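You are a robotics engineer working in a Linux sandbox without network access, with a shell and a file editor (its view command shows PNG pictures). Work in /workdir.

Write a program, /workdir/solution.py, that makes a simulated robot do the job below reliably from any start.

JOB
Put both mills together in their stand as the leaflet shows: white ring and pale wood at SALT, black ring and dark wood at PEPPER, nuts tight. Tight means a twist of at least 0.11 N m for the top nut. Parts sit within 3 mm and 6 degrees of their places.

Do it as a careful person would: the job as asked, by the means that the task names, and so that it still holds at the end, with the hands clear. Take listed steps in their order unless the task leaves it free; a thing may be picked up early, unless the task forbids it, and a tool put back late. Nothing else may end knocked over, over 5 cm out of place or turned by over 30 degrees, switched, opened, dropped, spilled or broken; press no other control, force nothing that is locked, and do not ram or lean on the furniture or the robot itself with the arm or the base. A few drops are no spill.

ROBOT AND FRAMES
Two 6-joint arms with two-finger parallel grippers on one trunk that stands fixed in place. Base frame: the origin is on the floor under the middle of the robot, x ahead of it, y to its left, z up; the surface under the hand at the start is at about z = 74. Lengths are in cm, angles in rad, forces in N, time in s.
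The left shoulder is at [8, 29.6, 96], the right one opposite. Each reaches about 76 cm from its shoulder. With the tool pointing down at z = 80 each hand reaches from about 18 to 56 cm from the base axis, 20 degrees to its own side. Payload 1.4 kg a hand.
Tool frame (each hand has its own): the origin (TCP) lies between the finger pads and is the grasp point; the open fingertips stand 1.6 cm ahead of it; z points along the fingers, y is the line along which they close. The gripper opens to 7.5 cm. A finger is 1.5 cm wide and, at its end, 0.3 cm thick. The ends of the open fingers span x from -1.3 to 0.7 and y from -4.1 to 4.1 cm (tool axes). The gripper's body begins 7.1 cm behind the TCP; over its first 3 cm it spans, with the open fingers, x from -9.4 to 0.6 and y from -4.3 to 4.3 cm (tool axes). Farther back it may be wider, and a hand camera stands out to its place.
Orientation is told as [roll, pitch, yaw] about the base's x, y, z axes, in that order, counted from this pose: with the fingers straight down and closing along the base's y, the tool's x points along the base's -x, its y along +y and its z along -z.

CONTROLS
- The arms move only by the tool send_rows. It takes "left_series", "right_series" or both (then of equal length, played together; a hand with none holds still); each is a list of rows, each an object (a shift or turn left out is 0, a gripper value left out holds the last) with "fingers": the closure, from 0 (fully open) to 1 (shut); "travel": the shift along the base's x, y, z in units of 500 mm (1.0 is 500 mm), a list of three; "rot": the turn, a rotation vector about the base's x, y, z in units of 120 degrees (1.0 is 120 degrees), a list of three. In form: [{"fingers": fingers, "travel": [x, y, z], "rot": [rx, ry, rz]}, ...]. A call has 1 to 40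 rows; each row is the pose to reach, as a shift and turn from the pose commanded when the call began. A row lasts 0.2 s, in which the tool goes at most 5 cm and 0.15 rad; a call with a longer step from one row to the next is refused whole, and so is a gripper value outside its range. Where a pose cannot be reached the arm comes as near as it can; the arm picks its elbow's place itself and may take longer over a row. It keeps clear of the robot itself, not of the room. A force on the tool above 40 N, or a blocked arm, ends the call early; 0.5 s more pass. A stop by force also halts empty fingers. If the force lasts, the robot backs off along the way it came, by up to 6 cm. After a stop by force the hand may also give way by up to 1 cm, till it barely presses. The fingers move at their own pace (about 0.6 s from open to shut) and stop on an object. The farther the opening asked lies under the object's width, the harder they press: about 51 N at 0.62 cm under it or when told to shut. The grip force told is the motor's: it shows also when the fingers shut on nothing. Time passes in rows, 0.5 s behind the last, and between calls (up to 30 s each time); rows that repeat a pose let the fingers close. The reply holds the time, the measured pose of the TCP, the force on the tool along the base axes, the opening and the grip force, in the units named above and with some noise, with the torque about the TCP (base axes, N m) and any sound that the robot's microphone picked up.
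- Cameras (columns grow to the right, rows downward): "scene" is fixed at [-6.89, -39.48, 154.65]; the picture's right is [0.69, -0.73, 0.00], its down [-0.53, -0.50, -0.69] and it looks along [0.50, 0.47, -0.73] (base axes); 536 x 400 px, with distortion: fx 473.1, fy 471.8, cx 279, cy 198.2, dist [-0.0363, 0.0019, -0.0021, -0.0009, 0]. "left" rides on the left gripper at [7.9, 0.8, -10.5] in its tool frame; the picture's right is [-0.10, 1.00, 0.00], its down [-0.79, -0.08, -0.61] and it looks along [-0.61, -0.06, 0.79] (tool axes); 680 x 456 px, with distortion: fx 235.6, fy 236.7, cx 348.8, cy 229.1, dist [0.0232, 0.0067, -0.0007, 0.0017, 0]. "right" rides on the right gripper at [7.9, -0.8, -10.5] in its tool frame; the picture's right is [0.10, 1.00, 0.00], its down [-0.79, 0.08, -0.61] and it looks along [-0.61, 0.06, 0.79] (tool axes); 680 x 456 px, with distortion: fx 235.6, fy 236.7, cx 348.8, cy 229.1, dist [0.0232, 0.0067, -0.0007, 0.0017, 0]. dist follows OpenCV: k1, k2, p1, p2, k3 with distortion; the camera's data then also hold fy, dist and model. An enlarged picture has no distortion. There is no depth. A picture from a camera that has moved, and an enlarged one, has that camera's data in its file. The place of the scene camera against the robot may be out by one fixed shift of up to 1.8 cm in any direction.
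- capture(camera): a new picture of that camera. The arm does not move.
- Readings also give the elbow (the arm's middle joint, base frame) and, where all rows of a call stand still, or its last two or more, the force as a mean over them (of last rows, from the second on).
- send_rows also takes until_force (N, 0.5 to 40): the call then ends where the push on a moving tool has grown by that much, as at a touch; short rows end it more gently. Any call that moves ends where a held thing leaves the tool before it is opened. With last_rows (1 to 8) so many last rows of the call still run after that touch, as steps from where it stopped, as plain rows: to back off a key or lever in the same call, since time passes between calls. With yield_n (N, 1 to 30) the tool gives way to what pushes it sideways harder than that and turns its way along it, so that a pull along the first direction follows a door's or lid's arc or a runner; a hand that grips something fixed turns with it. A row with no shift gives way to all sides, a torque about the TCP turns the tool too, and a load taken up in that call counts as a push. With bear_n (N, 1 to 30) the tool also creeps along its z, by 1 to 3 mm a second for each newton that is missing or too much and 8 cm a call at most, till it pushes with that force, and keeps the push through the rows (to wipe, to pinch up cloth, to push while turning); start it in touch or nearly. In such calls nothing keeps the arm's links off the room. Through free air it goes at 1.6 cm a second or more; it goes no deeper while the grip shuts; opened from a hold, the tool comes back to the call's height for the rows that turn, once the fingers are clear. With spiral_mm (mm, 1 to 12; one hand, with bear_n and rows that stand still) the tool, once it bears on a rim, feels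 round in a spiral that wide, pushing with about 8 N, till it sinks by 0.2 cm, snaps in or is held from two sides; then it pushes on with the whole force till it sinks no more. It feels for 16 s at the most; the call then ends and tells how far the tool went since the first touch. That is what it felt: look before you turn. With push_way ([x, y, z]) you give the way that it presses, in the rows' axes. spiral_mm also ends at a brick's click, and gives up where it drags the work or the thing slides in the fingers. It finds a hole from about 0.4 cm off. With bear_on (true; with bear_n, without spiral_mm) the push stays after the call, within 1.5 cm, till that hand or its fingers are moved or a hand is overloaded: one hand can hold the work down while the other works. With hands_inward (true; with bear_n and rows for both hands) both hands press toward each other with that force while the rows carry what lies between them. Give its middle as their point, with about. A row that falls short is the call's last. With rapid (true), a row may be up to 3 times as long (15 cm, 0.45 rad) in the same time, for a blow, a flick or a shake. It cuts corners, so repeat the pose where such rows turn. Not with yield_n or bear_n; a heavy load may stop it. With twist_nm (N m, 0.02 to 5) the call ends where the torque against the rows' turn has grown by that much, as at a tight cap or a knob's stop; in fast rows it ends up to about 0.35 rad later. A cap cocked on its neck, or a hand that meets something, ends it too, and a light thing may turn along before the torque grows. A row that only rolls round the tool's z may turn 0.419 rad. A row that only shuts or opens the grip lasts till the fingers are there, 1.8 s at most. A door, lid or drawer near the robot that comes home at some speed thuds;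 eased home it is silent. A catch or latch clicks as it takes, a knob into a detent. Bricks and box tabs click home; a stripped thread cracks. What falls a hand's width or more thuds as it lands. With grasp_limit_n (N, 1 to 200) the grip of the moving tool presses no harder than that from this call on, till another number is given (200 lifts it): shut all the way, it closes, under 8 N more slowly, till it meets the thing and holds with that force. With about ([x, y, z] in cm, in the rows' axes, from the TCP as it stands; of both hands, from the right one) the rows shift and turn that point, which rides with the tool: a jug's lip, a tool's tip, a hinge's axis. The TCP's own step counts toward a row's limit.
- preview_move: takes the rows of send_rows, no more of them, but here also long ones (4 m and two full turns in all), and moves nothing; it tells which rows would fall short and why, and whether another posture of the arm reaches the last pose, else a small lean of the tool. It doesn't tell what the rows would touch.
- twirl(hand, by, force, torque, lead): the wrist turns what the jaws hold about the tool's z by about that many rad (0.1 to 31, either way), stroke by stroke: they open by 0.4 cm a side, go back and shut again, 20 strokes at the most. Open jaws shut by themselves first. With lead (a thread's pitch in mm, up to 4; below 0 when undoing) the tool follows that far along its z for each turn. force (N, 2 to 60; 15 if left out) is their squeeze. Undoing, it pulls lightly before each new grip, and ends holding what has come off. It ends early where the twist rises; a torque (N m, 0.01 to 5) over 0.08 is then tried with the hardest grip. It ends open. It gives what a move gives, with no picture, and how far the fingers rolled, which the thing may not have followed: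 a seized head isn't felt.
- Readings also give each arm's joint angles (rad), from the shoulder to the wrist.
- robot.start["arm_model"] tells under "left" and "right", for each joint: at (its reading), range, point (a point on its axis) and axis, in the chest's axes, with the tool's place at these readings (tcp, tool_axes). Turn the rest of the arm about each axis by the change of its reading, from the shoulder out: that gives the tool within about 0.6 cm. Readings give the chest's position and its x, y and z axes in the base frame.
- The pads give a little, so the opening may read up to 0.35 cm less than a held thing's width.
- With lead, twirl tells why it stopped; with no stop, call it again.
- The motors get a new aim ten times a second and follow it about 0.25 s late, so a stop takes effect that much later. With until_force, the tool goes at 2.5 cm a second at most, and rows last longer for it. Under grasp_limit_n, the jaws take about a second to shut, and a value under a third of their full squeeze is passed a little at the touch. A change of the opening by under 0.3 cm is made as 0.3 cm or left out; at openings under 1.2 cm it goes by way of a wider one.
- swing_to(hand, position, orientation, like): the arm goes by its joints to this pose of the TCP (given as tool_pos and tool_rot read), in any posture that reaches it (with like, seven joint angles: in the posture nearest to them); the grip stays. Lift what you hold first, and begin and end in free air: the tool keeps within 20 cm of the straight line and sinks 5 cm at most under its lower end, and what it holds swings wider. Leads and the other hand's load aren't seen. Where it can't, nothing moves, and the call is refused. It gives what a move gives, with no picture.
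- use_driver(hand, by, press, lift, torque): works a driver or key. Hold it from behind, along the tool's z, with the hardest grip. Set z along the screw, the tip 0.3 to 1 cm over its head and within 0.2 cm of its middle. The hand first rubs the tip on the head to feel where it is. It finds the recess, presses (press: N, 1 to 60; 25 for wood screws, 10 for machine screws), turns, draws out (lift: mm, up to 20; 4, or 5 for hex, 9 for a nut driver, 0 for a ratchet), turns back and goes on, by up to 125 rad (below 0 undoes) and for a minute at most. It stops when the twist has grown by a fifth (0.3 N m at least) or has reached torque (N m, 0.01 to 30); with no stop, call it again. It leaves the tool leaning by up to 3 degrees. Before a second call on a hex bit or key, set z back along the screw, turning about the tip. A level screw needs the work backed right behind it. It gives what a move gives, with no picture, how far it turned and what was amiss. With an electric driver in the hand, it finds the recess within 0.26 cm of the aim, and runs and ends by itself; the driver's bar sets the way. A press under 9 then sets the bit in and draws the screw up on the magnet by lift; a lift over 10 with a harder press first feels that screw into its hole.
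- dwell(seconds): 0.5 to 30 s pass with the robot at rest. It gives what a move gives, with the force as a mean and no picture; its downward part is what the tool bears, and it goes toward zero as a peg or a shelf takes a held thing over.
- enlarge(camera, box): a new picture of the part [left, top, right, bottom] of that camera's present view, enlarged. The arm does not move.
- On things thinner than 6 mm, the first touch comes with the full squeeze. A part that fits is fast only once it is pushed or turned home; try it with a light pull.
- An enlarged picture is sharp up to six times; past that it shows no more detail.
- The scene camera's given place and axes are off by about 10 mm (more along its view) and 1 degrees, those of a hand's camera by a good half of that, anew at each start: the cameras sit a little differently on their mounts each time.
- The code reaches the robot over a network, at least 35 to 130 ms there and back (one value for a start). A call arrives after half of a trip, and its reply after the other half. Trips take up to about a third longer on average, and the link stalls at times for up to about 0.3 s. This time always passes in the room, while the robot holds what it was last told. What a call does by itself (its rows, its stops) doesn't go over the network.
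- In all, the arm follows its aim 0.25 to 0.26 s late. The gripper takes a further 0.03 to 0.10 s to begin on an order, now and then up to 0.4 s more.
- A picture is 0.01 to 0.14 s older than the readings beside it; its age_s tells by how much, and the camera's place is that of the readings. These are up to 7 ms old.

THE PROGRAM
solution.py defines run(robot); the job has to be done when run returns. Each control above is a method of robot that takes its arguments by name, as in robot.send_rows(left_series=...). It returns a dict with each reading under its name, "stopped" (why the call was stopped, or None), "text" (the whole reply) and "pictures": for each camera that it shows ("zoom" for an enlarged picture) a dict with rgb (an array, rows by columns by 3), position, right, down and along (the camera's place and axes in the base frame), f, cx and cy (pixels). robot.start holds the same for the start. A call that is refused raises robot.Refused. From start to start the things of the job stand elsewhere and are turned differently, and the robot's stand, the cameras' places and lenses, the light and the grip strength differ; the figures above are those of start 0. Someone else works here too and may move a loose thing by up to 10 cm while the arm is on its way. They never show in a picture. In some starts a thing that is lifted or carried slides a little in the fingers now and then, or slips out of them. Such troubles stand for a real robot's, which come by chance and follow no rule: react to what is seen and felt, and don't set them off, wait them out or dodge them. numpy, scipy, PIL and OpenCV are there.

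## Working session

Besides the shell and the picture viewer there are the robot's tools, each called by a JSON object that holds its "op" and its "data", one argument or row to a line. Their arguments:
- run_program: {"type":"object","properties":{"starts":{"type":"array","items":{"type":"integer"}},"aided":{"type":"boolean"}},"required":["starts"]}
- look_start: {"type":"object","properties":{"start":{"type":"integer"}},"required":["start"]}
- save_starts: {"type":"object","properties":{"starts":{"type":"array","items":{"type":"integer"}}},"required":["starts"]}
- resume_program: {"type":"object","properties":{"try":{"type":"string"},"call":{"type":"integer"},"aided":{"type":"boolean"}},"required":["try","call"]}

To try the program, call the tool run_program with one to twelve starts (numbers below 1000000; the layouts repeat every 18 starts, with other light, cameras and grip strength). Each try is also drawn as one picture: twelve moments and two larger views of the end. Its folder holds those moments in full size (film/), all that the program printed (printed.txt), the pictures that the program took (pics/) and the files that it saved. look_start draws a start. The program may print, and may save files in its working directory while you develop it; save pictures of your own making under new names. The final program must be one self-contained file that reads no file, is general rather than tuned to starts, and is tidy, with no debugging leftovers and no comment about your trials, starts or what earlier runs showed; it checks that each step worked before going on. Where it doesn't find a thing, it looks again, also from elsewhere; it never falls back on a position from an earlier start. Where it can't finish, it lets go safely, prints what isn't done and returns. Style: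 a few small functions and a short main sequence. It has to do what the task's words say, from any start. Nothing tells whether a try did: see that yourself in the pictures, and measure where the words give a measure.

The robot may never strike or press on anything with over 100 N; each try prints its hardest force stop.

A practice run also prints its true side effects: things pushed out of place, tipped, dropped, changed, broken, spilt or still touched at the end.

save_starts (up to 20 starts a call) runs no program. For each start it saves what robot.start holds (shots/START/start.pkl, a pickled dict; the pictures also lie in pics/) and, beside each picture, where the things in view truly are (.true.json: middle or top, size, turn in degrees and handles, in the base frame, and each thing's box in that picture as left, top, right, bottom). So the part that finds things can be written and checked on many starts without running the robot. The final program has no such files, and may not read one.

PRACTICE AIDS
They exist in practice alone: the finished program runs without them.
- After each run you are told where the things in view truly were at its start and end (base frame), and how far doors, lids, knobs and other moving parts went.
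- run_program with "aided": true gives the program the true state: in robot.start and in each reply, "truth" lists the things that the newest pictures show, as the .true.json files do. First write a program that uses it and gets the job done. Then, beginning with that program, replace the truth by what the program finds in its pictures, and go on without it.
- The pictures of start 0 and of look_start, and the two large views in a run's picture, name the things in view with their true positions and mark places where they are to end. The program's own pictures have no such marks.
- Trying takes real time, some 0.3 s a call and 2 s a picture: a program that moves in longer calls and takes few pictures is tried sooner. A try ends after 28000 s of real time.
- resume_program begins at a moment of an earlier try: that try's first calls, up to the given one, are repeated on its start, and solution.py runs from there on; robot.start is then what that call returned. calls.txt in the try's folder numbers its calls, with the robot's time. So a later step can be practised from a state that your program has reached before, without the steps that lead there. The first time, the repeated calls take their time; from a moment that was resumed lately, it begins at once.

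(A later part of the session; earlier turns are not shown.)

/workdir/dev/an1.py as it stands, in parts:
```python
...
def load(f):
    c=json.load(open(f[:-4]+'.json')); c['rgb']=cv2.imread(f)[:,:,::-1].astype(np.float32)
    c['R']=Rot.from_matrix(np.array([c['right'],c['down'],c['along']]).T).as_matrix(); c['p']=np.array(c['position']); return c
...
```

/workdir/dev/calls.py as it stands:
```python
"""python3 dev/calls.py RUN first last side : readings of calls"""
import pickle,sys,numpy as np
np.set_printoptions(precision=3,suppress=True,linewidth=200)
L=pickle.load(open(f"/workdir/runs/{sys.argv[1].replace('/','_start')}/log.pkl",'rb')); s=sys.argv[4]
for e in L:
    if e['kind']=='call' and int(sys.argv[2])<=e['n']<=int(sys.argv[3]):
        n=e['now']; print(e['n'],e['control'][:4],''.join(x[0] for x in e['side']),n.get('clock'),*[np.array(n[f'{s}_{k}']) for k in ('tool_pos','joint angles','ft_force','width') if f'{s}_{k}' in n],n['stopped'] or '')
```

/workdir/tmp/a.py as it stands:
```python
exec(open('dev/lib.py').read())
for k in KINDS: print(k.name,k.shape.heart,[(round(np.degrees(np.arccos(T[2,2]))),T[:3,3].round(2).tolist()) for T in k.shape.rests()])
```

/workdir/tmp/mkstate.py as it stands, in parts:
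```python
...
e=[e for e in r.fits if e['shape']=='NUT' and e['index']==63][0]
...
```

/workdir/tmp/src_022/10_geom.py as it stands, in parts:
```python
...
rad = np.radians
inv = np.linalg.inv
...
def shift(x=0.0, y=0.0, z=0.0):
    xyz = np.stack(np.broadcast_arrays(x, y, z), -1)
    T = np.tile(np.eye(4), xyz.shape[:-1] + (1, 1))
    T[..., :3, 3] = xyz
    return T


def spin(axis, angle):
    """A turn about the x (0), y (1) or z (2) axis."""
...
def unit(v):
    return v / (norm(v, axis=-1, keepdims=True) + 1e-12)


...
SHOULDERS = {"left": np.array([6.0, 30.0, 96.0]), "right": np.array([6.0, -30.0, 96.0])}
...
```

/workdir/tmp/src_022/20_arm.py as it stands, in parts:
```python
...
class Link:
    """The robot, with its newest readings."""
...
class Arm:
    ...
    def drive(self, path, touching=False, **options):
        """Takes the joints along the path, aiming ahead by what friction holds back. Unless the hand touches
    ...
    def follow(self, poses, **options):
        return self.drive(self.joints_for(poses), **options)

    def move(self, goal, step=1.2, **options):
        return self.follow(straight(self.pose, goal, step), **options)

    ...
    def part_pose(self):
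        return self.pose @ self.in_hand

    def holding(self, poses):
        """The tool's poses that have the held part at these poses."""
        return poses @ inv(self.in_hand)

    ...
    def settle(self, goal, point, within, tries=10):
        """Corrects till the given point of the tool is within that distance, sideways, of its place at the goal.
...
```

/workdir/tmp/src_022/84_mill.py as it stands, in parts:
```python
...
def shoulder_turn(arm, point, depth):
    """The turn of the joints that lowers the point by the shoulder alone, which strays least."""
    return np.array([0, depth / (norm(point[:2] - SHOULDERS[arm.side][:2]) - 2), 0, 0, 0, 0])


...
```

```bash
cd /workdir && grep -v "    m \[\|stroke\|gap \|watch\|sits\|STOCK\|  cal " runs/022_start69/log.txt | cut -c1-210 | awk -F'[][ ]+' '$2>=620' | head -110
```

```text
[ 621 p226  906.1]   put_in True
[ 621 p226  906.1] PICK nut right [ 51.73 -13.55  73.98] angle 48.0 score 5.0 to None
[ 625 p227  918.9]     b [226] NUT round 0 q [0.87] d [-0.03 -0.02 -0.02] turn 0 all [0.87, 0.87]
[ 627 p228  920.9]     b [227] NUT round 0 q [0.77] d [ 0.05 -0.03 -0.08] turn 0 all [0.77, 0.76, 0.77]
[ 629 p229  924.0]     b [228] NUT round 0 q [0.78] d [ 0.08  0.   -0.01] turn 0 all [0.78, 0.78, 0.78]
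[ 631 p230  928.4]     b [229] NUT round 0 q [0.76] d [ 0.04  0.01 -0.01] turn 0 all [0.76, 0.76, 0.76]
[ 631 p230  928.4]   locate 0.76 nut foot [ 51.88 -13.59  73.85] ax [0.1 0.1] | err [ 0.11 -0.07 -0.15] z 74.0 tilt 0 yaw -89.0
[ 634 p230  938.3] STOPPED send_rows stopped in row 4 (right hand): the held thing left the tool; the commanded pose is now the measured one
[ 634 p230  938.3] TROUBLE the right arm was stopped (stopped in row 4 (right hand): the held thing left the tool; the commanded pose is now the measured one) @ ['add_part', 'pick_up', 'lift', 'move', 'follow',
[ 685 p258 1018.9] SURVEY [('nu', 67.4, 41.6), ('sp', 55.9, 2.5), ('riP', 55.9, 2.5), ('baP', 55.9, 2.5), ('heP', 55.9, 2.5), ('sp', 44.3, 3.9), ('riD', 44.3, 3.9), ('baD', 44.3, 3.9), ('heD', 44.3, 3.9), ('nu'
[ 685 p258 1018.9] PICK nut right [ 50.45 -16.97  73.96] angle 48.0 score 5.0 to None
[ 688 p259 1026.8]     b [258] NUT round 2 q [0.86] d [0.3  0.19 0.07] turn 180 all [0.47, 0.47, 0.86]
[ 689 p259 1029.2]   replan
[ 689 p259 1029.2] PICK nut left [67.41 41.62 73.88] angle 44.0 score 5.0 to None
[ 693 p260 1063.4]     b [259] NUT round 0 q [0.88] d [0.03 0.32 0.  ] turn 0 all [0.88, 0.88]
[ 695 p261 1065.3]     b [260] NUT round 0 q [0.85] d [0.1  0.01 0.02] turn 0 all [0.85, 0.85]
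[ 697 p262 1066.5]     b [261] NUT round 0 q [0.83] d [-0.06 -0.03 -0.01] turn 0 all [0.83, 0.83]
[ 699 p263 1067.9]     b [262] NUT round 0 q [0.84] d [-0.03  0.01 -0.  ] turn 0 all [0.84, 0.84]
[ 699 p263 1067.9]   locate 0.84 nut foot [67.46 41.93 73.88] ax [-0.  -0.1] | err [-0.02  0.25 -0.12] z 74.0 tilt 0 yaw 159.0
[ 703 p264 1073.0]     b [263] NUT round 0 q [0.82] d [ 0.08 -0.06  0.05] turn 1 all [0.82, 0.82]
[ 703 p264 1073.0]   grip    nut foot [67.53 41.86 76.46] ax [-1.  -0.3] | err [-0.06  0.27  0.06] z 76.4 tilt 0 yaw 158.0 | w 2.09 F [ 0  0 -1]
[ 703 p264 1073.0] PUT nut salt [55.87  2.52 76.  ]
[ 704 p264 1074.6] TEXT DROP nut from [67.4  34.03 80.45]
[ 707 p264 1083.1] TROUBLE dropped on purpose @ ['add_part', 'put_in', 'put_in', 'go', 'try_to_go', 'travel', 'follow', 'drive']
[ 752 p290 1142.9]   stuck False nut foot [55.19  2.37 89.09] ax [-0.   0.4] | err [ 4.81 19.19 15.09] z 74.0 tilt 180 yaw 69.0
[ 758 p292 1166.2] SURVEY [('sp', 55.9, 2.5), ('riP', 55.9, 2.5), ('baP', 55.9, 2.5), ('heP', 55.9, 2.5), ('sp', 44.3, 3.9), ('riD', 44.3, 3.9), ('baD', 44.3, 3.9), ('heD', 44.3, 3.9), ('nu', 50.5, -16.9), ('nu
[ 758 p292 1166.2] PICK nut right [ 50.47 -16.92  73.98] angle 48.0 score 5.0 to None
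[ 761 p293 1174.2]     b [292] NUT round 2 q [0.86] d [0.25 0.12 0.04] turn 180 all [0.46, 0.46, 0.86]
[ 762 p293 1176.7]   replan
[ 762 p293 1176.7] PICK nut left [65.91 32.99 74.  ] angle 44.0 score 5.0 to None
[ 766 p294 1208.3]     b [293] NUT round 2 q [0.82] d [0.19 0.22 0.02] turn 180 all [0.48, 0.49, 0.82]
[ 767 p294 1210.5]   replan
[ 767 p294 1210.5] PICK nut left [66.11 33.21 75.81] angle 128.0 score 4.3 to [32.   42.92 75.08]
[ 770 p295 1242.9]     b [294] NUT round 0 q [0.85] d [ 0.13 -0.08  0.02] turn 0 all [0.85, 0.85]
[ 772 p296 1244.9]     b [295] NUT round 0 q [0.77] d [-0.23  0.01  0.03] turn 0 all [0.77, 0.77, 0.77]
[ 774 p297 1247.7]     b [296] NUT round 0 q [0.79] d [-0.09  0.04 -0.03] turn 0 all [0.79, 0.8]
[ 776 p298 1249.0]     b [297] NUT round 0 q [0.71] d [ 0.07 -0.06 -0.08] turn 0 all [0.71, 0.7, 0.71]
[ 776 p298 1249.0]   locate 0.71 nut foot [66.   33.12 75.75] ax [-0.1 -0.1] | err [ 0.02  0.14 -0.05] z 74.0 tilt 180 yaw 83.0
[ 780 p299 1258.0]     b [298] NUT round 0 q [0.9] d [ 0.26 -0.12  0.06] turn 2 all [0.9, 0.89]
[ 780 p299 1258.0]   grip    nut foot [66.11 32.97 78.31] ax [2.  0.1] | err [0.36 0.19 0.11] z 76.4 tilt 179 yaw 83.0 | w 2.11 F [ 2  1 -2]
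[ 784 p299 1269.4]    lower 3 above 0.32 off [0.18 0.16]
[ 787 p299 1273.0]   set down
[ 787 p299 1273.0] PICK nut left [32.   42.92 75.08] angle 52.0 score 4.3 to [42. 24. 74.]
[ 791 p300 1315.8]     b [299] NUT round 0 q [0.83] d [ 0.39  0.28 -0.04] turn 1 all [0.83, 0.83]
[ 793 p301 1317.8]     b [300] NUT round 0 q [0.73] d [ 0.02  0.08 -0.02] turn 0 all [0.73, 0.73, 0.73]
[ 794 p301 1321.0]   replan
[ 794 p301 1321.0] PICK nut right [ 50.72 -16.8   75.82] angle 128.0 score 4.3 to [ 26.35 -54.65  75.08]
[ 798 p302 1362.3]     b [301] NUT round 0 q [0.87] d [0.02 0.06 0.01] turn 0 all [0.87, 0.87]
[ 800 p303 1364.3]     b [302] NUT round 0 q [0.75] d [-0.24 -0.02 -0.05] turn 0 all [0.75, 0.75, 0.75]
[ 802 p304 1367.3]     b [303] NUT round 0 q [0.7] d [ 0.03 -0.13  0.01] turn 0 all [0.7, 0.7, 0.7]
[ 804 p305 1371.4]     b [304] NUT round 0 q [0.81] d [-0.01 -0.01 -0.02] turn 0 all [0.81, 0.81]
[ 804 p305 1371.4]   locate 0.81 nut foot [ 50.52 -16.89  75.76] ax [-0.2 -0. ] | err [ 0.14 -0.07 -0.04] z 74.0 tilt 180 yaw 69.0
[ 809 p306 1377.2]     b [305] NUT round 0 q [0.83] d [0.34 0.03 0.05] turn 1 all [0.83, 0.82]
[ 809 p306 1377.2]   grip    nut foot [ 50.58 -16.96  77.96] ax [-0.4 -0.5] | err [0.39 0.05 0.06] z 76.1 tilt 179 yaw 69.0 | w 2.14 F [ 0  0 -3]
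[ 814 p306 1390.9]    lower 3 above 0.21 off [ 0.1  -0.11]
[ 817 p306 1394.5]   set down
[ 817 p306 1394.5] PICK nut right [ 26.35 -54.65  75.08] angle 52.0 score 4.5 to [37. 24. 74.]
[ 820 p307 1425.8]     b [306] NUT round 0 q [0.7] d [-0.03  0.08 -0.02] turn 1 all [0.7, 0.7, 0.74]
[ 822 p308 1429.3]     b [307] NUT round 0 q [0.7] d [ 0.02 -0.08 -0.09] turn 0 all [0.7, 0.68, 0.7]
[ 823 p308 1432.4]   replan
[ 823 p308 1432.4] PICK nut right [ 26.34 -54.65  74.95] angle 52.0 score 4.2 to [37. 24. 74.]
[ 826 p309 1458.0]     b [308] NUT round 0 q [0.67] d [-0.06  0.11  0.03] turn 0 all [0.67, 0.67, 0.67]
[ 828 p310 1461.5]     b [309] NUT round 0 q [0.63] d [ 0.05 -0.13 -0.01] turn 0 all [0.63, 0.62, 0.63]
[ 830 p311 1464.6]     b [310] NUT round 0 q [0.66] d [0.03 0.   0.01] turn 1 all [0.66, 0.6, 0.63]
[ 832 p312 1469.4]     b [311] NUT round 2 q [0.69] d [ 0.02 -0.07 -0.11] turn 11 all [0.52, 0.56, 0.69]
[ 832 p312 1469.4]   locate 0.69 nut foot [ 26.39 -54.73  75.03] ax [39.9 40. ] | err [ 0.04 -0.28 -0.21] z 73.5 tilt 89 yaw -45.0
[ 833 p312 1477.7] TEXT right hand out of reach, approached as far as the arm can: row 14 (row 14: joint 4 at its end (1 is at the shoulder); short by 0.1 cm and 0.052 rad)
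[ 834 p312 1478.5] TEXT right hand out of reach, approached as far as the arm can: row 1 (row 1: joint 4 at its end (1 is at the shoulder); short by 0.3 cm and 0.14 rad)
[ 835 p312 1479.2] TEXT right hand out of reach, approached as far as the arm can: row 1 (row 1: joint 4 at its end (1 is at the shoulder); short by 0.3 cm and 0.14 rad)
[ 836 p312 1480.0] TEXT right hand out of reach, approached as far as the arm can: row 1 (row 1: joint 4 at its end (1 is at the shoulder); short by 0.3 cm and 0.14 rad)
[ 837 p312 1480.8] TEXT right hand out of reach, approached as far as the arm can: row 1 (row 1: joint 4 at its end (1 is at the shoulder); short by 0.3 cm and 0.14 rad)
[ 838 p312 1481.6] TEXT right hand out of reach, approached as far as the arm can: row 1 (row 1: joint 4 at its end (1 is at the shoulder); short by 0.3 cm and 0.14 rad)
[ 839 p312 1482.3] TEXT right hand out of reach, approached as far as the arm can: row 1 (row 1: joint 4 at its end (1 is at the shoulder); short by 0.3 cm and 0.14 rad)
[ 840 p312 1483.1] TEXT right hand out of reach, approached as far as the arm can: row 1 (row 1: joint 4 at its end (1 is at the shoulder); short by 0.3 cm and 0.14 rad)
[ 841 p312 1483.9] TEXT right hand out of reach, approached as far as the arm can: row 1 (row 1: joint 4 at its end (1 is at the shoulder); short by 0.3 cm and 0.14 rad)
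[ 842 p312 1484.7] TEXT right hand out of reach, approached as far as the arm can: row 1 (row 1: joint 4 at its end (1 is at the shoulder); short by 0.3 cm and 0.14 rad)
[ 843 p312 1485.5] TEXT right hand out of reach, approached as far as the arm can: row 1 (row 1: joint 4 at its end (1 is at the shoulder); short by 0.3 cm and 0.14 rad)
[ 843 p312 1485.5]    settle failed; off mm [-13.38   6.5  -18.4 ] deg [83.88 92.82 -5.95]
[ 844 p312 1487.4] STOPPED send_rows stopped in row 1 (right hand): the force on the tool passed its limit at 40 N (the readings are from after the stop); the commanded pose is now the measured one
[ 844 p312 1487.4] TROUBLE the right arm was stopped (stopped in row 1 (right hand): the force on the tool passed its limit at 40 N (the readings are from after the stop); the commanded pose is now the measured
[ 888 p338 1547.1]   stuck False nut foot [56.18  2.24 90.67] ax [ 1.6 -0.5] | err [ 23.63 -39.95  16.47] z 74.0 tilt 89 yaw -180.0
[ 894 p340 1568.6] SURVEY [('sp', 55.9, 2.5), ('riP', 55.9, 2.5), ('baP', 55.9, 2.5), ('heP', 55.9, 2.5), ('sp', 44.3, 3.9), ('riD', 44.3, 3.9), ('baD', 44.3, 3.9), ('heD', 44.3, 3.9), ('nu', 32.4, 42.3), ('nu'
[ 894 p340 1568.6] PICK nut right [ 27.2  -54.2   73.99] angle 48.0 score 5.0 to None
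[ 898 p341 1582.3]     b [340] NUT round 2 q [0.76] d [0.07 0.29 0.2 ] turn 89 all [0.53, 0.52, 0.76]
[ 899 p341 1584.5]   replan
[ 899 p341 1584.5] PICK nut left [32.38 42.28 73.97] angle 44.0 score 5.0 to None
[ 903 p342 1603.7]     b [341] NUT round 2 q [0.85] d [0.09 0.21 0.23] turn 94 all [0.39, 0.39, 0.85]
[ 904 p342 1606.4]   replan
[ 904 p342 1606.4] PICK nut right [ 26.64 -54.55  75.08] angle 52.0 score 4.5 to [ 52. -54.  74.]
[ 908 p343 1646.4]     b [342] NUT round 0 q [0.7] d [-0.34 -0.01 -0.02] turn 0 all [0.7, 0.7, 0.71]
[ 910 p344 1650.0]     b [343] NUT round 0 q [0.65] d [ 0.03 -0.11 -0.06] turn 0 all [0.65, 0.66, 0.66]
[ 911 p344 1653.2]   replan
[ 911 p344 1653.2] PICK nut left [32.4  41.6  75.15] angle 60.0 score 4.4 to [36.35 60.65 75.08]
[ 915 p345 1691.5]     b [344] NUT round 2 q [0.7] d [-0.16 -0.02 -0.  ] turn 175 all [0.39, 0.57, 0.7]
[ 916 p345 1694.7]   replan
[ 916 p345 1694.7] PICK nut left [32.3  43.37 75.02] angle 48.0 score 4.5 to None
[ 920 p346 1720.3]     b [345] NUT round 0 q [0.78] d [ 0.05 -0.15 -0.06] turn 3 all [0.78, 0.78, 0.78]
[ 921 p346 1722.9]   replan
[ 921 p346 1722.9] PICK nut left [32.35 43.22 75.  ] angle 52.0 score 4.3 to [ 47. -18.  74.]
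[ 924 p347 1749.2]     b [346] NUT round 0 q [0.8] d [-0.01  0.02 -0.04] turn 0 all [0.8, 0.8]
[ 925 p347 1750.3]   replan
[ 925 p347 1750.3] PICK nut right [ 26.32 -54.66  75.  ] angle 52.0 score 4.2 to [37. 24. 74.]
[ 929 p348 1784.4]     b [347] NUT round 0 q [0.72] d [-0.03  0.1  -0.  ] turn 0 all [0.72, 0.72, 0.71]
[ 931 p349 1788.0]     b [348] NUT round 0 q [0.67] d [ 0.04 -0.09 -0.04] turn 0 all [0.67, 0.67, 0.67]
[ 933 p350 1791.5]     b [349] NUT round 0 q [0.66] d [ 0.01 -0.    0.01] turn 0 all [0.66, 0.61, 0.61]
[ 935 p351 1796.4]     b [350] NUT round 2 q [0.71] d [ 0.01 -0.07 -0.09] turn 12 all [0.55, 0.54, 0.71]
[ 935 p351 1796.4]   locate 0.71 nut foot [ 26.36 -54.73  75.04] ax [39.9 39.9] | err [ 0.   -0.28 -0.22] z 73.5 tilt 89 yaw -45.0
[ 945 p351 1810.0] STOPPED send_rows stopped in row 1 (right hand): the force on the tool passed its limit at 43 N (the readings are from after the stop); the commanded pose is now the measured one
[ 945 p351 1810.0] TROUBLE the right arm was stopped (stopped in row 1 (right hand): the force on the tool passed its limit at 43 N (the readings are from after the stop); the commanded pose is now the measured
[ 990 p377 1871.3]   stuck False nut foot [55.09  2.36 89.14] ax [1.3 1.9] | err [ 22.53 -39.79  14.94] z 74.0 tilt 89 yaw -180.0
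```

```bash
cd /workdir && grep -h "short by" runs/02[012]_start*/log.txt | cut -c1-200 | awk '{k=$0; sub(/^\[[^]]*\]/,"",k); c[k]++} END{for(k in c) print c[k],k}' | sort -rn | head; grep -l "short by" runs/02[012]_start*/log.txt; grep -n -A28 "PUT head" runs/022_start69/log.txt | cut -c1-200 | grep -v "    m \[" | head -64
```

```text
10  TEXT right hand out of reach, approached as far as the arm can: row 1 (row 1: joint 4 at its end (1 is at the shoulder); short by 0.3 cm and 0.14 rad)
1  TEXT right hand out of reach, approached as far as the arm can: row 14 (row 14: joint 4 at its end (1 is at the shoulder); short by 0.1 cm and 0.052 rad)
1  TEXT left hand out of reach, approached as far as the arm can: row 25 (row 25: the arm would meet the other arm; short by 0.5 cm and 0.0 rad)
runs/020_start2/log.txt
runs/022_start69/log.txt
189:[ 453 p175  670.5] PUT head salt [55.87  2.52 76.  ]
190-[ 455 p175  680.2]    watch True left [45.8  13.69 97.36]
191-[ 456 p176  680.2]     b [175] HEAD round 0 q [0.96] d [0. 0. 0.] turn 0 all [0.96, 0.96]
192-[ 456 p176  680.2]   grip    head foot [56.22  2.11 92.1 ] ax [0.2 0.6] | err [0.05 0.06 0.  ] z 92.0 tilt 1 yaw 45.0 | w 4.99 F [-1  0  0]
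194-[ 460 p178  682.0]    gate [56.06  2.52 90.59] from socket [ 0.19 -0.  ]
195-[ 470 p178  691.0]   in      head foot [55.98  2.46 89.92] ax [0.6 0.7] | err [0.13 0.   0.02] z 89.9 tilt 1 yaw 45.0 | w 4.99 F [-1  0  0]
196-[ 473 p178  695.2]    lower 3 above 0.01 off [0.1  0.02]
198-[ 478 p180  698.9]   sits True head foot [56.06  2.52 85.  ] ax [0. 0.] | err [0.08 0.04 0.  ] z 85.0 tilt 0 yaw 45.0
199-[ 478 p180  698.9]   put_in True
200-[ 478 p180  698.9] PICK head left [49.57 18.15 73.91] angle 38.0 score 5.6 to None
201-[ 482 p181  710.5]     b [180] HEAD round 0 q [0.93] d [ 0.07 -0.    0.  ] turn 0 all [0.93, 0.93]
202-[ 484 p182  712.6]     b [181] HEAD round 0 q [0.84] d [-0.01  0.01  0.02] turn 0 all [0.84, 0.84]
203-[ 486 p183  713.9]     b [182] HEAD round 0 q [0.83] d [-0.03  0.01 -0.01] turn 0 all [0.83, 0.83]
204-[ 488 p184  715.3]     b [183] HEAD round 0 q [0.79] d [-0.01  0.01  0.01] turn 0 all [0.79, 0.8]
205-[ 488 p184  715.3]   locate 0.79 head foot [49.58 18.17 73.94] ax [ 0.2 -0.1] | err [ 0.    0.09 -0.06] z 74.0 tilt 0 yaw -55.0
206-[ 492 p185  720.2]     b [184] HEAD round 0 q [0.91] d [0.06 0.14 0.  ] turn 0 all [0.91, 0.91]
207-[ 492 p185  720.2]   grip    head foot [49.35 18.36 76.22] ax [ 0.5 -0.3] | err [-0.01  0.07  0.02] z 76.2 tilt 1 yaw -55.0 | w 5.11 F [ 0  0 -2]
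208:[ 492 p185  720.2] PUT head pepper [44.35  3.85 76.  ]
209-[ 494 p185  730.4]    watch True right [34.14 -6.52 96.79]
210-[ 495 p186  730.4]     b [185] HEAD round 0 q [0.94] d [-0.01  0.   -0.  ] turn 0 all [0.94, 0.94]
211-[ 495 p186  730.4]   grip    head foot [44.22  3.92 91.97] ax [ 0.7 -0.4] | err [ 0.07  0.13 -0.03] z 91.9 tilt 1 yaw -69.0 | w 5.11 F [0 0 0]
213-[ 499 p188  732.3]    gate [44.45  3.97 90.41] from socket [0.1  0.12]
214-[ 508 p188  740.5]   in      head foot [44.45  4.05 89.7 ] ax [ 0.7 -0.4] | err [ 0.    0.05 -0.  ] z 89.7 tilt 1 yaw -69.0 | w 5.11 F [-2  1  0]
215-[ 510 p188  743.2]    lower 2 above 4.31 off [ 1.18 -0.68]
216-[ 516 p188  749.3]    lower 2 above 4.31 off [ 1.11 -0.59]
217-[ 520 p188  753.9]    lower 2 above 4.28 off [ 0.92 -0.56]
218-[ 523 p188  757.4]    lower 2 above 4.31 off [ 0.98 -0.7 ]
219-[ 527 p188  760.5] TROUBLE the head would not go home @ ['add_part', 'put_in', 'put_in', 'push_home']
220-[ 532 p188  769.2]    lower 3 above 0.23 off [ 0.43 -0.44]
221-[ 535 p188  772.8]   set down
223-[ 577 p212  827.8]    watch True left [54.83 13.12 92.7 ]
224-[ 580 p213  838.4]    watch True right [ 52.79 -10.83  92.53]
226-[ 581 p214  838.4]   sits True head foot [55.87  2.52 85.  ] ax [0. 0.] | err [-0.11  0.04  0.  ] z 85.0 tilt 0 yaw 45.0
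227-[ 581 p214  838.4] STOCK salt 4 -> 4
228-[ 583 p214  849.0]    watch True left [35.29  8.81 92.59]
229-[ 586 p215  858.8]    watch True right [44.58 -5.42 92.13]
231-[ 587 p216  858.8]   sits False head foot [44.35  3.85 85.  ] ax [0. 0.] | err [-11.63   1.37   0.  ] z 85.0 tilt 0 yaw 45.0
232-[ 587 p216  858.8]   stuck False head foot [44.35  3.85 85.5 ] ax [0. 0.] | err [-11.63   1.37   0.5 ] z 85.0 tilt 0 yaw 45.0
234-[ 587 p216  858.8]   sits True barrel foot [44.35  3.85 76.  ] ax [0. 0.] | err [-0.03  0.07  0.  ] z 76.0 tilt 0 yaw -45.0
235-[ 587 p216  858.8] STOCK pepper 4 -> 3
236-[ 587 p216  858.8] SURVEY [('nu', 51.7, -13.6), ('heD', 32.4, 5.6), ('nu', 67.4, 41.6), ('sp', 55.9, 2.5), ('riP', 55.9, 2.5), ('baP', 55.9, 2.5), ('heP', 55.9, 2.5), ('sp', 44.3, 3.9), ('riD', 44
--
245:[ 601 p221  883.1] PUT head pepper [44.35  3.85 76.  ]
246-[ 603 p221  891.5]    watch True right [33.85 -6.44 96.84]
247-[ 604 p222  891.5]     b [221] HEAD round 0 q [0.93] d [ 0.01 -0.01 -0.01] turn 0 all [0.93, 0.93]
248-[ 604 p222  891.5]   grip    head foot [44.14  3.88 92.11] ax [ 0.3 -0.3] | err [ 0.07 -0.01  0.01] z 92.1 tilt 0 yaw -69.0 | w 5.11 F [-2  0 -1]
250-[ 608 p224  893.4]    gate [44.38  3.88 90.46] from socket [0.03 0.03]
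251-[ 612 p224  897.6]   in      head foot [44.34  3.91 89.78] ax [ 0.7 -0.5] | err [-0.01  0.02 -0.02] z 89.7 tilt 1 yaw -69.0 | w 5.11 F [-2  0  0]
252-[ 616 p224  902.6]    lower 4 above 0.02 off [ 0.17 -0.07]
254-[ 621 p226  906.1]   sits True head foot [44.38  3.88 85.  ] ax [0. 0.] | err [-0.1  0.1  0. ] z 85.0 tilt 0 yaw -69.0
255-[ 621 p226  906.1]   put_in True
256-[ 621 p226  906.1] PICK nut right [ 51.73 -13.55  73.98] angle 48.0 score 5.0 to None
257-[ 625 p227  918.9]     b [226] NUT round 0 q [0.87] d [-0.03 -0.02 -0.02] turn 0 all [0.87, 0.87]
258-[ 627 p228  920.9]     b [227] NUT round 0 q [0.77] d [ 0.05 -0.03 -0.08] turn 0 all [0.77, 0.76, 0.77]
259-[ 629 p229  924.0]     b [228] NUT round 0 q [0.78] d [ 0.08  0.   -0.01] turn 0 all [0.78, 0.78, 0.78]
260-[ 631 p230  928.4]     b [229] NUT round 0 q [0.76] d [ 0.04  0.01 -0.01] turn 0 all [0.76, 0.76, 0.76]
261-[ 631 p230  928.4]   locate 0.76 nut foot [ 51.88 -13.59  73.85] ax [0.1 0.1] | err [ 0.11 -0.07 -0.15] z 74.0 tilt 0 yaw -89.0
262-[ 634 p230  938.3] STOPPED send_rows stopped in row 4 (right hand): the held thing left the tool; the commanded pose is now the measured one
263-[ 634 p230  938.3] TROUBLE the right arm was stopped (stopped in row 4 (right hand): the held thing left the tool; the commanded pose is now the measured one) @ ['add_part', 'pick_up', 'lift', 'mo
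265-[ 675 p254  987.6]    watch True left [54.69 12.92 92.78]
266-[ 678 p255  997.8]    watch True right [45.14 -4.27 92.98]
268-[ 679 p256  997.8]   sits True head foot [55.87  2.52 85.  ] ax [0. 0.] | err [-0.11  0.04  0.  ] z 85.0 tilt 0 yaw 45.0
269-[ 679 p256  997.8] STOCK salt 4 -> 4
270-[ 681 p256 1007.9]    watch True left [35.48  8.8  92.73]
```

```bash
cd /workdir && ls dev tmp/*.py; cat dev/resume.py 2>/dev/null | head -40; python3 dev/calls.py 022/69 505 527 left | cut -c1-150
```

```text
tmp/80_job_old.py
tmp/a.py
tmp/heads.py
tmp/mkstate.py
tmp/p1.py
tmp/p2.py
tmp/p3.py
tmp/plan.py
tmp/state5.py
tmp/t36.py
tmp/t41.py
tmp/v1.py
tmp/v10.py
tmp/v2.py
tmp/v3.py
tmp/v4.py
tmp/v5.py
tmp/v6.py
tmp/v7.py
tmp/v8.py
tmp/v9.py

dev:
an1.py
an2.py
an3.py
an4.py
an5.py
an8.py
an9.py
calls.py
e1.py
e10.py
e11.py
e12.py
e2.py
e3.py
e4.py
e5.py
e6.py
e7.py
e8.py
e9.py
e_sing.py
fake.py
faults.py
hooks.py
hooks2.py
kin.py
lib.py
mk_maps.py
moves.py
plan.py
plot.py
report.py
show.py
sub.py
t_cal.py
t_cal2.py
t_cal3.py
t_choose.py
t_drag.py
t_f.py
t_fetch.py
t_fit.py
t_gather.py
t_loc.py
t_lost.py
t_low.py
t_mc.py
t_one.py
t_plan.py
t_q.py
t_reach.py
t_run.py
t_stand.py
t_stand2.py
t_survey.py
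t_survey2.py
t_two.py
t_v.py
t_yaw.py
xlib.py
505 send l 737.7 [44.82  3.93 93.12] [0.585 0.365 0.    1.67  0.469 1.559 0.026] [-0.8  0.  -0.1] 5.11 
506 send l 738.5 [44.82  3.93 93.12] [0.585 0.365 0.    1.67  0.469 1.559 0.026] [-1.3  0.5 -1.8] 5.11 
507 send l 739.3 [44.83  3.93 93.12] [0.585 0.365 0.    1.67  0.469 1.559 0.026] [-2.   0.8 -1.6] 5.11 
508 send l 740.5 [44.86  4.02 91.8 ] [0.581 0.398 0.    1.665 0.473 1.557 0.026] [-2.2  0.6 -0.4] 5.11 
509 send l 741.9 [45.6   3.53 91.4 ] [0.581 0.4   0.    1.702 0.382 1.555 0.026] [ 1.8 -1.5  2.5] 5.11 
510 send l 743.2 [45.9   3.3  91.36] [0.583 0.4   0.    1.712 0.353 1.557 0.024] [ 0.1 -1.2  4.3] 5.11 
511 send l 744.2 [44.75  4.06 91.73] [0.583 0.384 0.    1.693 0.443 1.555 0.024] [ 0.6 -0.9 -1. ] 5.11 
512 send l 745.0 [44.8   3.89 91.99] [0.586 0.382 0.    1.689 0.443 1.559 0.024] [-0.3  0.6 -0.5] 5.11 
513 send l 745.8 [44.76  3.87 91.71] [0.585 0.389 0.    1.688 0.445 1.557 0.024] [-4.3  3.4 -1.8] 5.11 
514 send l 746.6 [44.73  3.86 91.84] [0.585 0.387 0.    1.684 0.45  1.553 0.024] [-1.2 -0.6 -2. ] 5.11 
515 send l 748.0 [45.42  3.44 91.35] [0.586 0.398 0.    1.703 0.386 1.559 0.024] [-0.9  1.   4.6] 5.11 
516 send l 749.3 [45.76  3.28 91.36] [0.585 0.398 0.    1.712 0.358 1.557 0.021] [ 0.2 -0.1  4.3] 5.11 
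517 send l 750.3 [44.71  3.92 91.77] [0.585 0.387 0.    1.686 0.449 1.553 0.023] [-0.3  0.2 -2.4] 5.11 
518 send l 751.1 [44.83  3.88 91.79] [0.585 0.389 0.    1.686 0.445 1.553 0.023] [-0.3  0.6 -0.1] 5.11 
519 send l 752.5 [45.35  3.53 91.37] [0.586 0.396 0.    1.707 0.387 1.559 0.024] [-2.1  2.2  3.4] 5.11 
520 send l 753.9 [45.55  3.26 91.33] [0.588 0.398 0.    1.712 0.365 1.559 0.024] [ 0.4 -0.6  4. ] 5.11 
521 send l 754.6 [44.71  3.86 91.79] [0.586 0.391 0.    1.677 0.459 1.557 0.023] [ 0.4 -1.  -3.2] 5.11 
522 send l 756.0 [45.4   3.5  91.37] [0.585 0.398 0.    1.703 0.387 1.557 0.023] [ 0.7 -0.2  3. ] 5.11 
523 send l 757.4 [45.7   3.27 91.36] [0.586 0.398 0.    1.714 0.358 1.557 0.023] [0.7 0.1 5.3] 5.11 
524 send l 758.2 [44.64  4.06 91.69] [0.583 0.387 0.    1.686 0.456 1.555 0.023] [-1.6  0.1 -2.3] 5.11 
525 send l 759.0 [44.95  3.79 92.15] [0.585 0.389 0.    1.669 0.459 1.557 0.023] [-1.5  2.2 -0.9] 5.11 
526 send l 759.8 [44.87  3.75 92.1 ] [0.586 0.389 0.    1.67  0.459 1.557 0.023] [ 0.3 -0.4  0.3] 5.11 
527 send l 760.5 [44.78  3.91 91.88] [0.585 0.389 0.    1.677 0.456 1.555 0.023] [ 1.3 -0.3  1.5] 5.11 
```

```bash
cd /workdir && cat tmp/mkstate.py; cat build.sh; cat > dev/e13.py <<'EOF'

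# ======================= dev: ways past the head's catch
def run(robot):
    class R:
        start = dict(robot.start)
    R.start['pictures'] = {s: dict(position=[0, 0, 0], right=[1, 0, 0], down=[0, 1, 0], along=[0, 0, 1]) for s in SHOULDERS}
    link = Link(R); link.robot = robot
    arm = link.arms[0]; arm.errors = np.array(ERR)
    gate = np.array([44.45, 3.97])
    arm.in_hand = inv(arm.pose) @ shift(44.45, 4.05, 89.7) @ spin(1, rad(0.7)) @ spin(0, rad(0.4))
    def at(z, dx=0, dy=0, yaw=0): return shift(gate[0] + dx, gate[1] + dy, z) @ spin(2, yaw)
    def back():
        arm.move(arm.holding(at(89.85)), 0.5); arm.settle(arm.holding(at(89.75)), arm.in_hand[:3, 3], 0.08)
    def plain(): arm.move(arm.holding(at(arm.part_pose[2, 3] - 1.5)), 0.5, touching=True)
    def shoulder(): arm.drive(arm.joints + np.outer([0.4, 0.7, 1], shoulder_turn(arm, at(0)[:3, 3], 1.5)), touching=True)
    def twist():
        z = arm.part_pose[2, 3]; k = np.linspace(0, 1, 9)[1:]
        arm.follow(arm.holding(np.array([at(z - 1.5 * s, yaw=rad(12) * np.sin(2 * np.pi * s)) for s in k])), touching=True)
    def circle():
        z = arm.part_pose[2, 3]; k = np.linspace(0, 1, 11)[1:]
        arm.follow(arm.holding(np.array([at(z - min(1.5, 3 * s), 0.5 * np.cos(2.5 * np.pi * s) * (s < 1), 0.5 * np.sin(2.5 * np.pi * s) * (s < 1)) for s in k])), touching=True)
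    def inward():
        d = unit((SHOULDERS['left'][:2] - gate)); z = arm.part_pose[2, 3]
        arm.follow(arm.holding(np.array([at(z - 1.5 * s, *(0.7 * d * s)) for s in (0.33, 0.66, 1)])), touching=True)
    def outward():
        d = -unit((SHOULDERS['left'][:2] - gate)); z = arm.part_pose[2, 3]
        arm.follow(arm.holding(np.array([at(z - 1.5 * s, *(0.7 * d * s)) for s in (0.33, 0.66, 1)])), touching=True)
    res = {}
    for n in range(6):
        for f in (plain, shoulder, twist, circle, inward, outward):
            p0 = arm.part_pose[:3, 3] - at(0)[:3, 3]; f(); P = arm.part_pose
            res.setdefault(f.__name__, []).append(f"{P[2, 3]:.1f}({p0[0]:.2f},{p0[1]:.2f})")
            back()
    for k, v in res.items(): print(k, *v)
EOF
python3 - <<'EOF'
import pickle
L=pickle.load(open('/workdir/runs/022_start69/log.pkl','rb'))
S=[e for e in L if e['kind']=='state' and e['call']<=508][-1]['state']
open('/workdir/tmp/st.py','w').write(f"\nERR={S['arms'][0]['errors'].round(5).tolist()}\n")
EOF
./build.sh tmp/st.py dev/e13.py; sed -n 505,510p runs/022_start69/calls.txt
```

```text
exec(open('dev/lib.py').read())
r=Run('014_start5'); out={}
for side in SHOULDERS:
    V=[v for v in r.views.values() if v['side']==side and v['index']>=24]
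    R=np.array([v['reading'] for v in V]); S=np.array([v['slack'] for v in V]); T=np.array([v['tool'] for v in V])
    f=lambda z:np.r_[(displacement(true_pose(side,R,ERROR_MEAN+z*ERROR_SPREAD,S),T)/np.r_[[.001]*3,[2e-5]*3]).ravel(),z]
    res=least_squares(f,np.zeros(22)); print(side,len(V),abs(res.fun[:-22]).max())
    v=[v for v in V if v['index']<=65][-1]
    out[side]=dict(errors=(ERROR_MEAN+res.x*ERROR_SPREAD).tolist(),mount=(inv(v['tool'])@v['pose']).tolist(),slack=v['slack'])
e=[e for e in r.fits if e['shape']=='NUT' and e['index']==63][0]
out['grip']=(inv(r.views[63]['tool'])@e['pose']).tolist()
open('tmp/state5.py','w').write('\nSTATE = '+repr(out)+'\n')
#!/bin/bash
# ./build.sh            -> final solution ; ./build.sh dev/a.py dev/b.py -> dev build with extras appended
cd /workdir; cat src/*.py "$@" > solution.py; python3 -m py_compile solution.py && wc -l solution.py
2090 solution.py
505 737.7 s send_rows
506 738.5 s send_rows
507 739.3 s send_rows
508 740.5 s send_rows
509 741.9 s send_rows
510 743.2 s send_rows
```

{"op": "resume_program", "data": {
  "try": "022_start69",
  "call": 508
}}

```text
start 69: the program ran to its end; ended at 867 s after 98 calls; force stops 0; side effects: mills pepper head is still touched; picture: runs/023_start69/film.png
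truly, at the start (base frame, cm): mill stand middle [50.4, 3.4, 75.0], turned 173.0 degrees; mill spindle middle [52.6, 25.2, 81.6], turned -103.0 degrees; grinding ring middle [42.9, -12.4, 74.8], turned 152.0 degrees; mill barrel middle [66.9, 21.1, 78.9], turned -99.0 degrees; mill head middle [64.1, -8.3, 76.2], turned 73.0 degrees; mill spindle middle [42.1, -29.1, 81.6], turned -22.0 degrees; grinding ring middle [29.7, 10.6, 74.8], turned 125.0 degrees; mill barrel middle [71.5, -33.6, 78.9], turned -92.0 degrees; mill head middle [49.8, 17.7, 76.2], turned -55.0 degrees; top nut middle [67.7, 41.3, 74.9], turned 159.0 degrees; top nut middle [52.0, -13.9, 74.9], turned -89.0 degrees
truly, at the end (base frame, cm): mill stand middle [50.4, 3.4, 75.0], turned 173.0 degrees; mill spindle middle [56.2, 2.1, 82.8], turned -97.0 degrees; grinding ring middle [56.2, 2.1, 77.1], turned 171.0 degrees; mill barrel middle [56.2, 2.2, 80.9], turned -142.0 degrees; mill head middle [56.2, 2.1, 87.2], turned 45.0 degrees; mill spindle middle [44.6, 3.5, 82.8], turned 83.0 degrees; grinding ring middle [44.6, 3.4, 77.2], turned 87.0 degrees; mill barrel middle [44.6, 3.4, 80.9], turned -46.0 degrees; mill head middle [44.7, 3.6, 92.1], turned -69.0 degrees; top nut middle [67.7, 41.3, 74.9], turned 159.0 degrees; top nut middle [52.0, -13.9, 74.9], turned -89.0 degrees; mills leaflet middle [85.6, 12.4, 87.3], turned -90.0 degrees
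plain 89.3(0.00,0.08) 88.7(0.01,-0.07) 88.5(-0.03,0.04) 89.2(-0.04,-0.04) 89.2(0.03,-0.01) 89.2(0.06,0.01)
shoulder 88.6(-0.01,0.04) 88.6(-0.06,0.05) 89.2(-0.04,-0.03) 89.3(-0.07,-0.01) 88.7(-0.05,0.04) 89.2(-0.01,0.03)
twist 88.6(-0.02,-0.02) 88.0(-0.05,0.02) 88.2(-0.02,0.03) 89.3(0.01,-0.03) 88.2(-0.02,0.04) 88.2(-0.04,0.04)
circle 88.2(0.01,-0.03) 88.2(0.01,0.02) 88.4(0.01,-0.04) 88.3(0.04,0.04) 88.3(0.03,-0.04) 88.1(-0.01,-0.01)
inward 88.6(-0.01,-0.01) 89.0(0.01,-0.02) 88.5(-0.03,-0.05) 88.7(-0.04,0.05) 88.7(0.01,0.00) 88.6(0.01,0.00)
outward 89.3(0.04,0.01) 89.3(0.02,0.04) 89.3(0.01,0.04) 89.3(-0.00,0.01) 89.2(0.05,-0.04) 89.2(-0.00,-0.00)
```

```bash
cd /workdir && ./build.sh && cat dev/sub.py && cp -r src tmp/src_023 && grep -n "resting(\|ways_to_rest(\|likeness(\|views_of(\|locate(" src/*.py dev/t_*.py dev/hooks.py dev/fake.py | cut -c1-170
```

```text
2054 solution.py
def sub(p,*pairs):
    p=p if '/' in p else '/workdir/src/'+p
    s=open(p).read()
    for a,b in pairs:
        assert s.count(a)==1,(p,a,s.count(a))
        s=s.replace(a,b)
    open(p,'w').write(s)
src/60_parts.py:73:def resting(shape, pose, play):
src/74_survey.py:122:def ways_to_rest(bench, shape, view, pixel, heights=(0,)):
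src/74_survey.py:130:            yield resting(shape, upright(high if bench.over_stand(high) else low, yaw) @ rest,
src/74_survey.py:134:def likeness(bench, views, part):
src/74_survey.py:136:    guess = resting(part.kind.shape, part.pose, 0.25)
src/74_survey.py:148:        ways = ways_to_rest(bench, kind.shape, view, middle, (0, 4, 8) if kind is SPINDLES else (0,))
src/74_survey.py:156:            best = max(best, ((2 * likeness(bench, views, part) + quality) / 3, part), key=lambda entry: entry[0])
src/80_handle.py:31:def views_of(bench, point, size):
src/80_handle.py:41:def locate(bench, part, views, play):
src/80_handle.py:44:    best = bench.best_guess(views, [resting(shape, part.pose, play)], [resting(shape, part.pose, 2 * play + 0.2)],
src/80_handle.py:45:                            ways_to_rest(bench, shape, views[0], views[0].project(carry(part.pose, shape.heart[None]))[0]))
src/80_handle.py:52:    views = views_of(bench, part.middle, 2 * part.kind.shape.radius + part.kind.shape.height + 5)
src/80_handle.py:53:    return bool(views) and locate(bench, part, views, 0.6) > 0.7
src/80_handle.py:117:        if locate(bench, part, [look_at(arm, part, 3 + 6 * play)], play) < 0.6:
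src/90_main.py:19:    views = views_of(bench, bench.socket(mill) + 7 * UP, 22)
src/90_main.py:44:    bench.parts = [part for part in bench.parts if bench.on_axis(part.foot) or part.stands and likeness(bench, views, part) > 0.66]
dev/t_gather.py:33:        L=[likeness(b,V,p) for p in old if p.stands]; b.parts=[p for p in b.parts if b.on_axis(p.foot)]+[p for p,l in zip([p for p in old if p.stands],
dev/t_loc.py:1:"""replays locate() with the all-rests search forced, on stored runs"""
dev/t_loc.py:15:        G=list(ways_to_rest(b,sh,v,v.project(carry(f['T'],sh.heart[None]))[0]))
dev/t_yaw.py:11:        g=resting(SPINDLE,shift(.3,-.2)@e['pose']@spin(2,0.6),0.5); measure([v],[g],lambda v,g:v.fingers)
```

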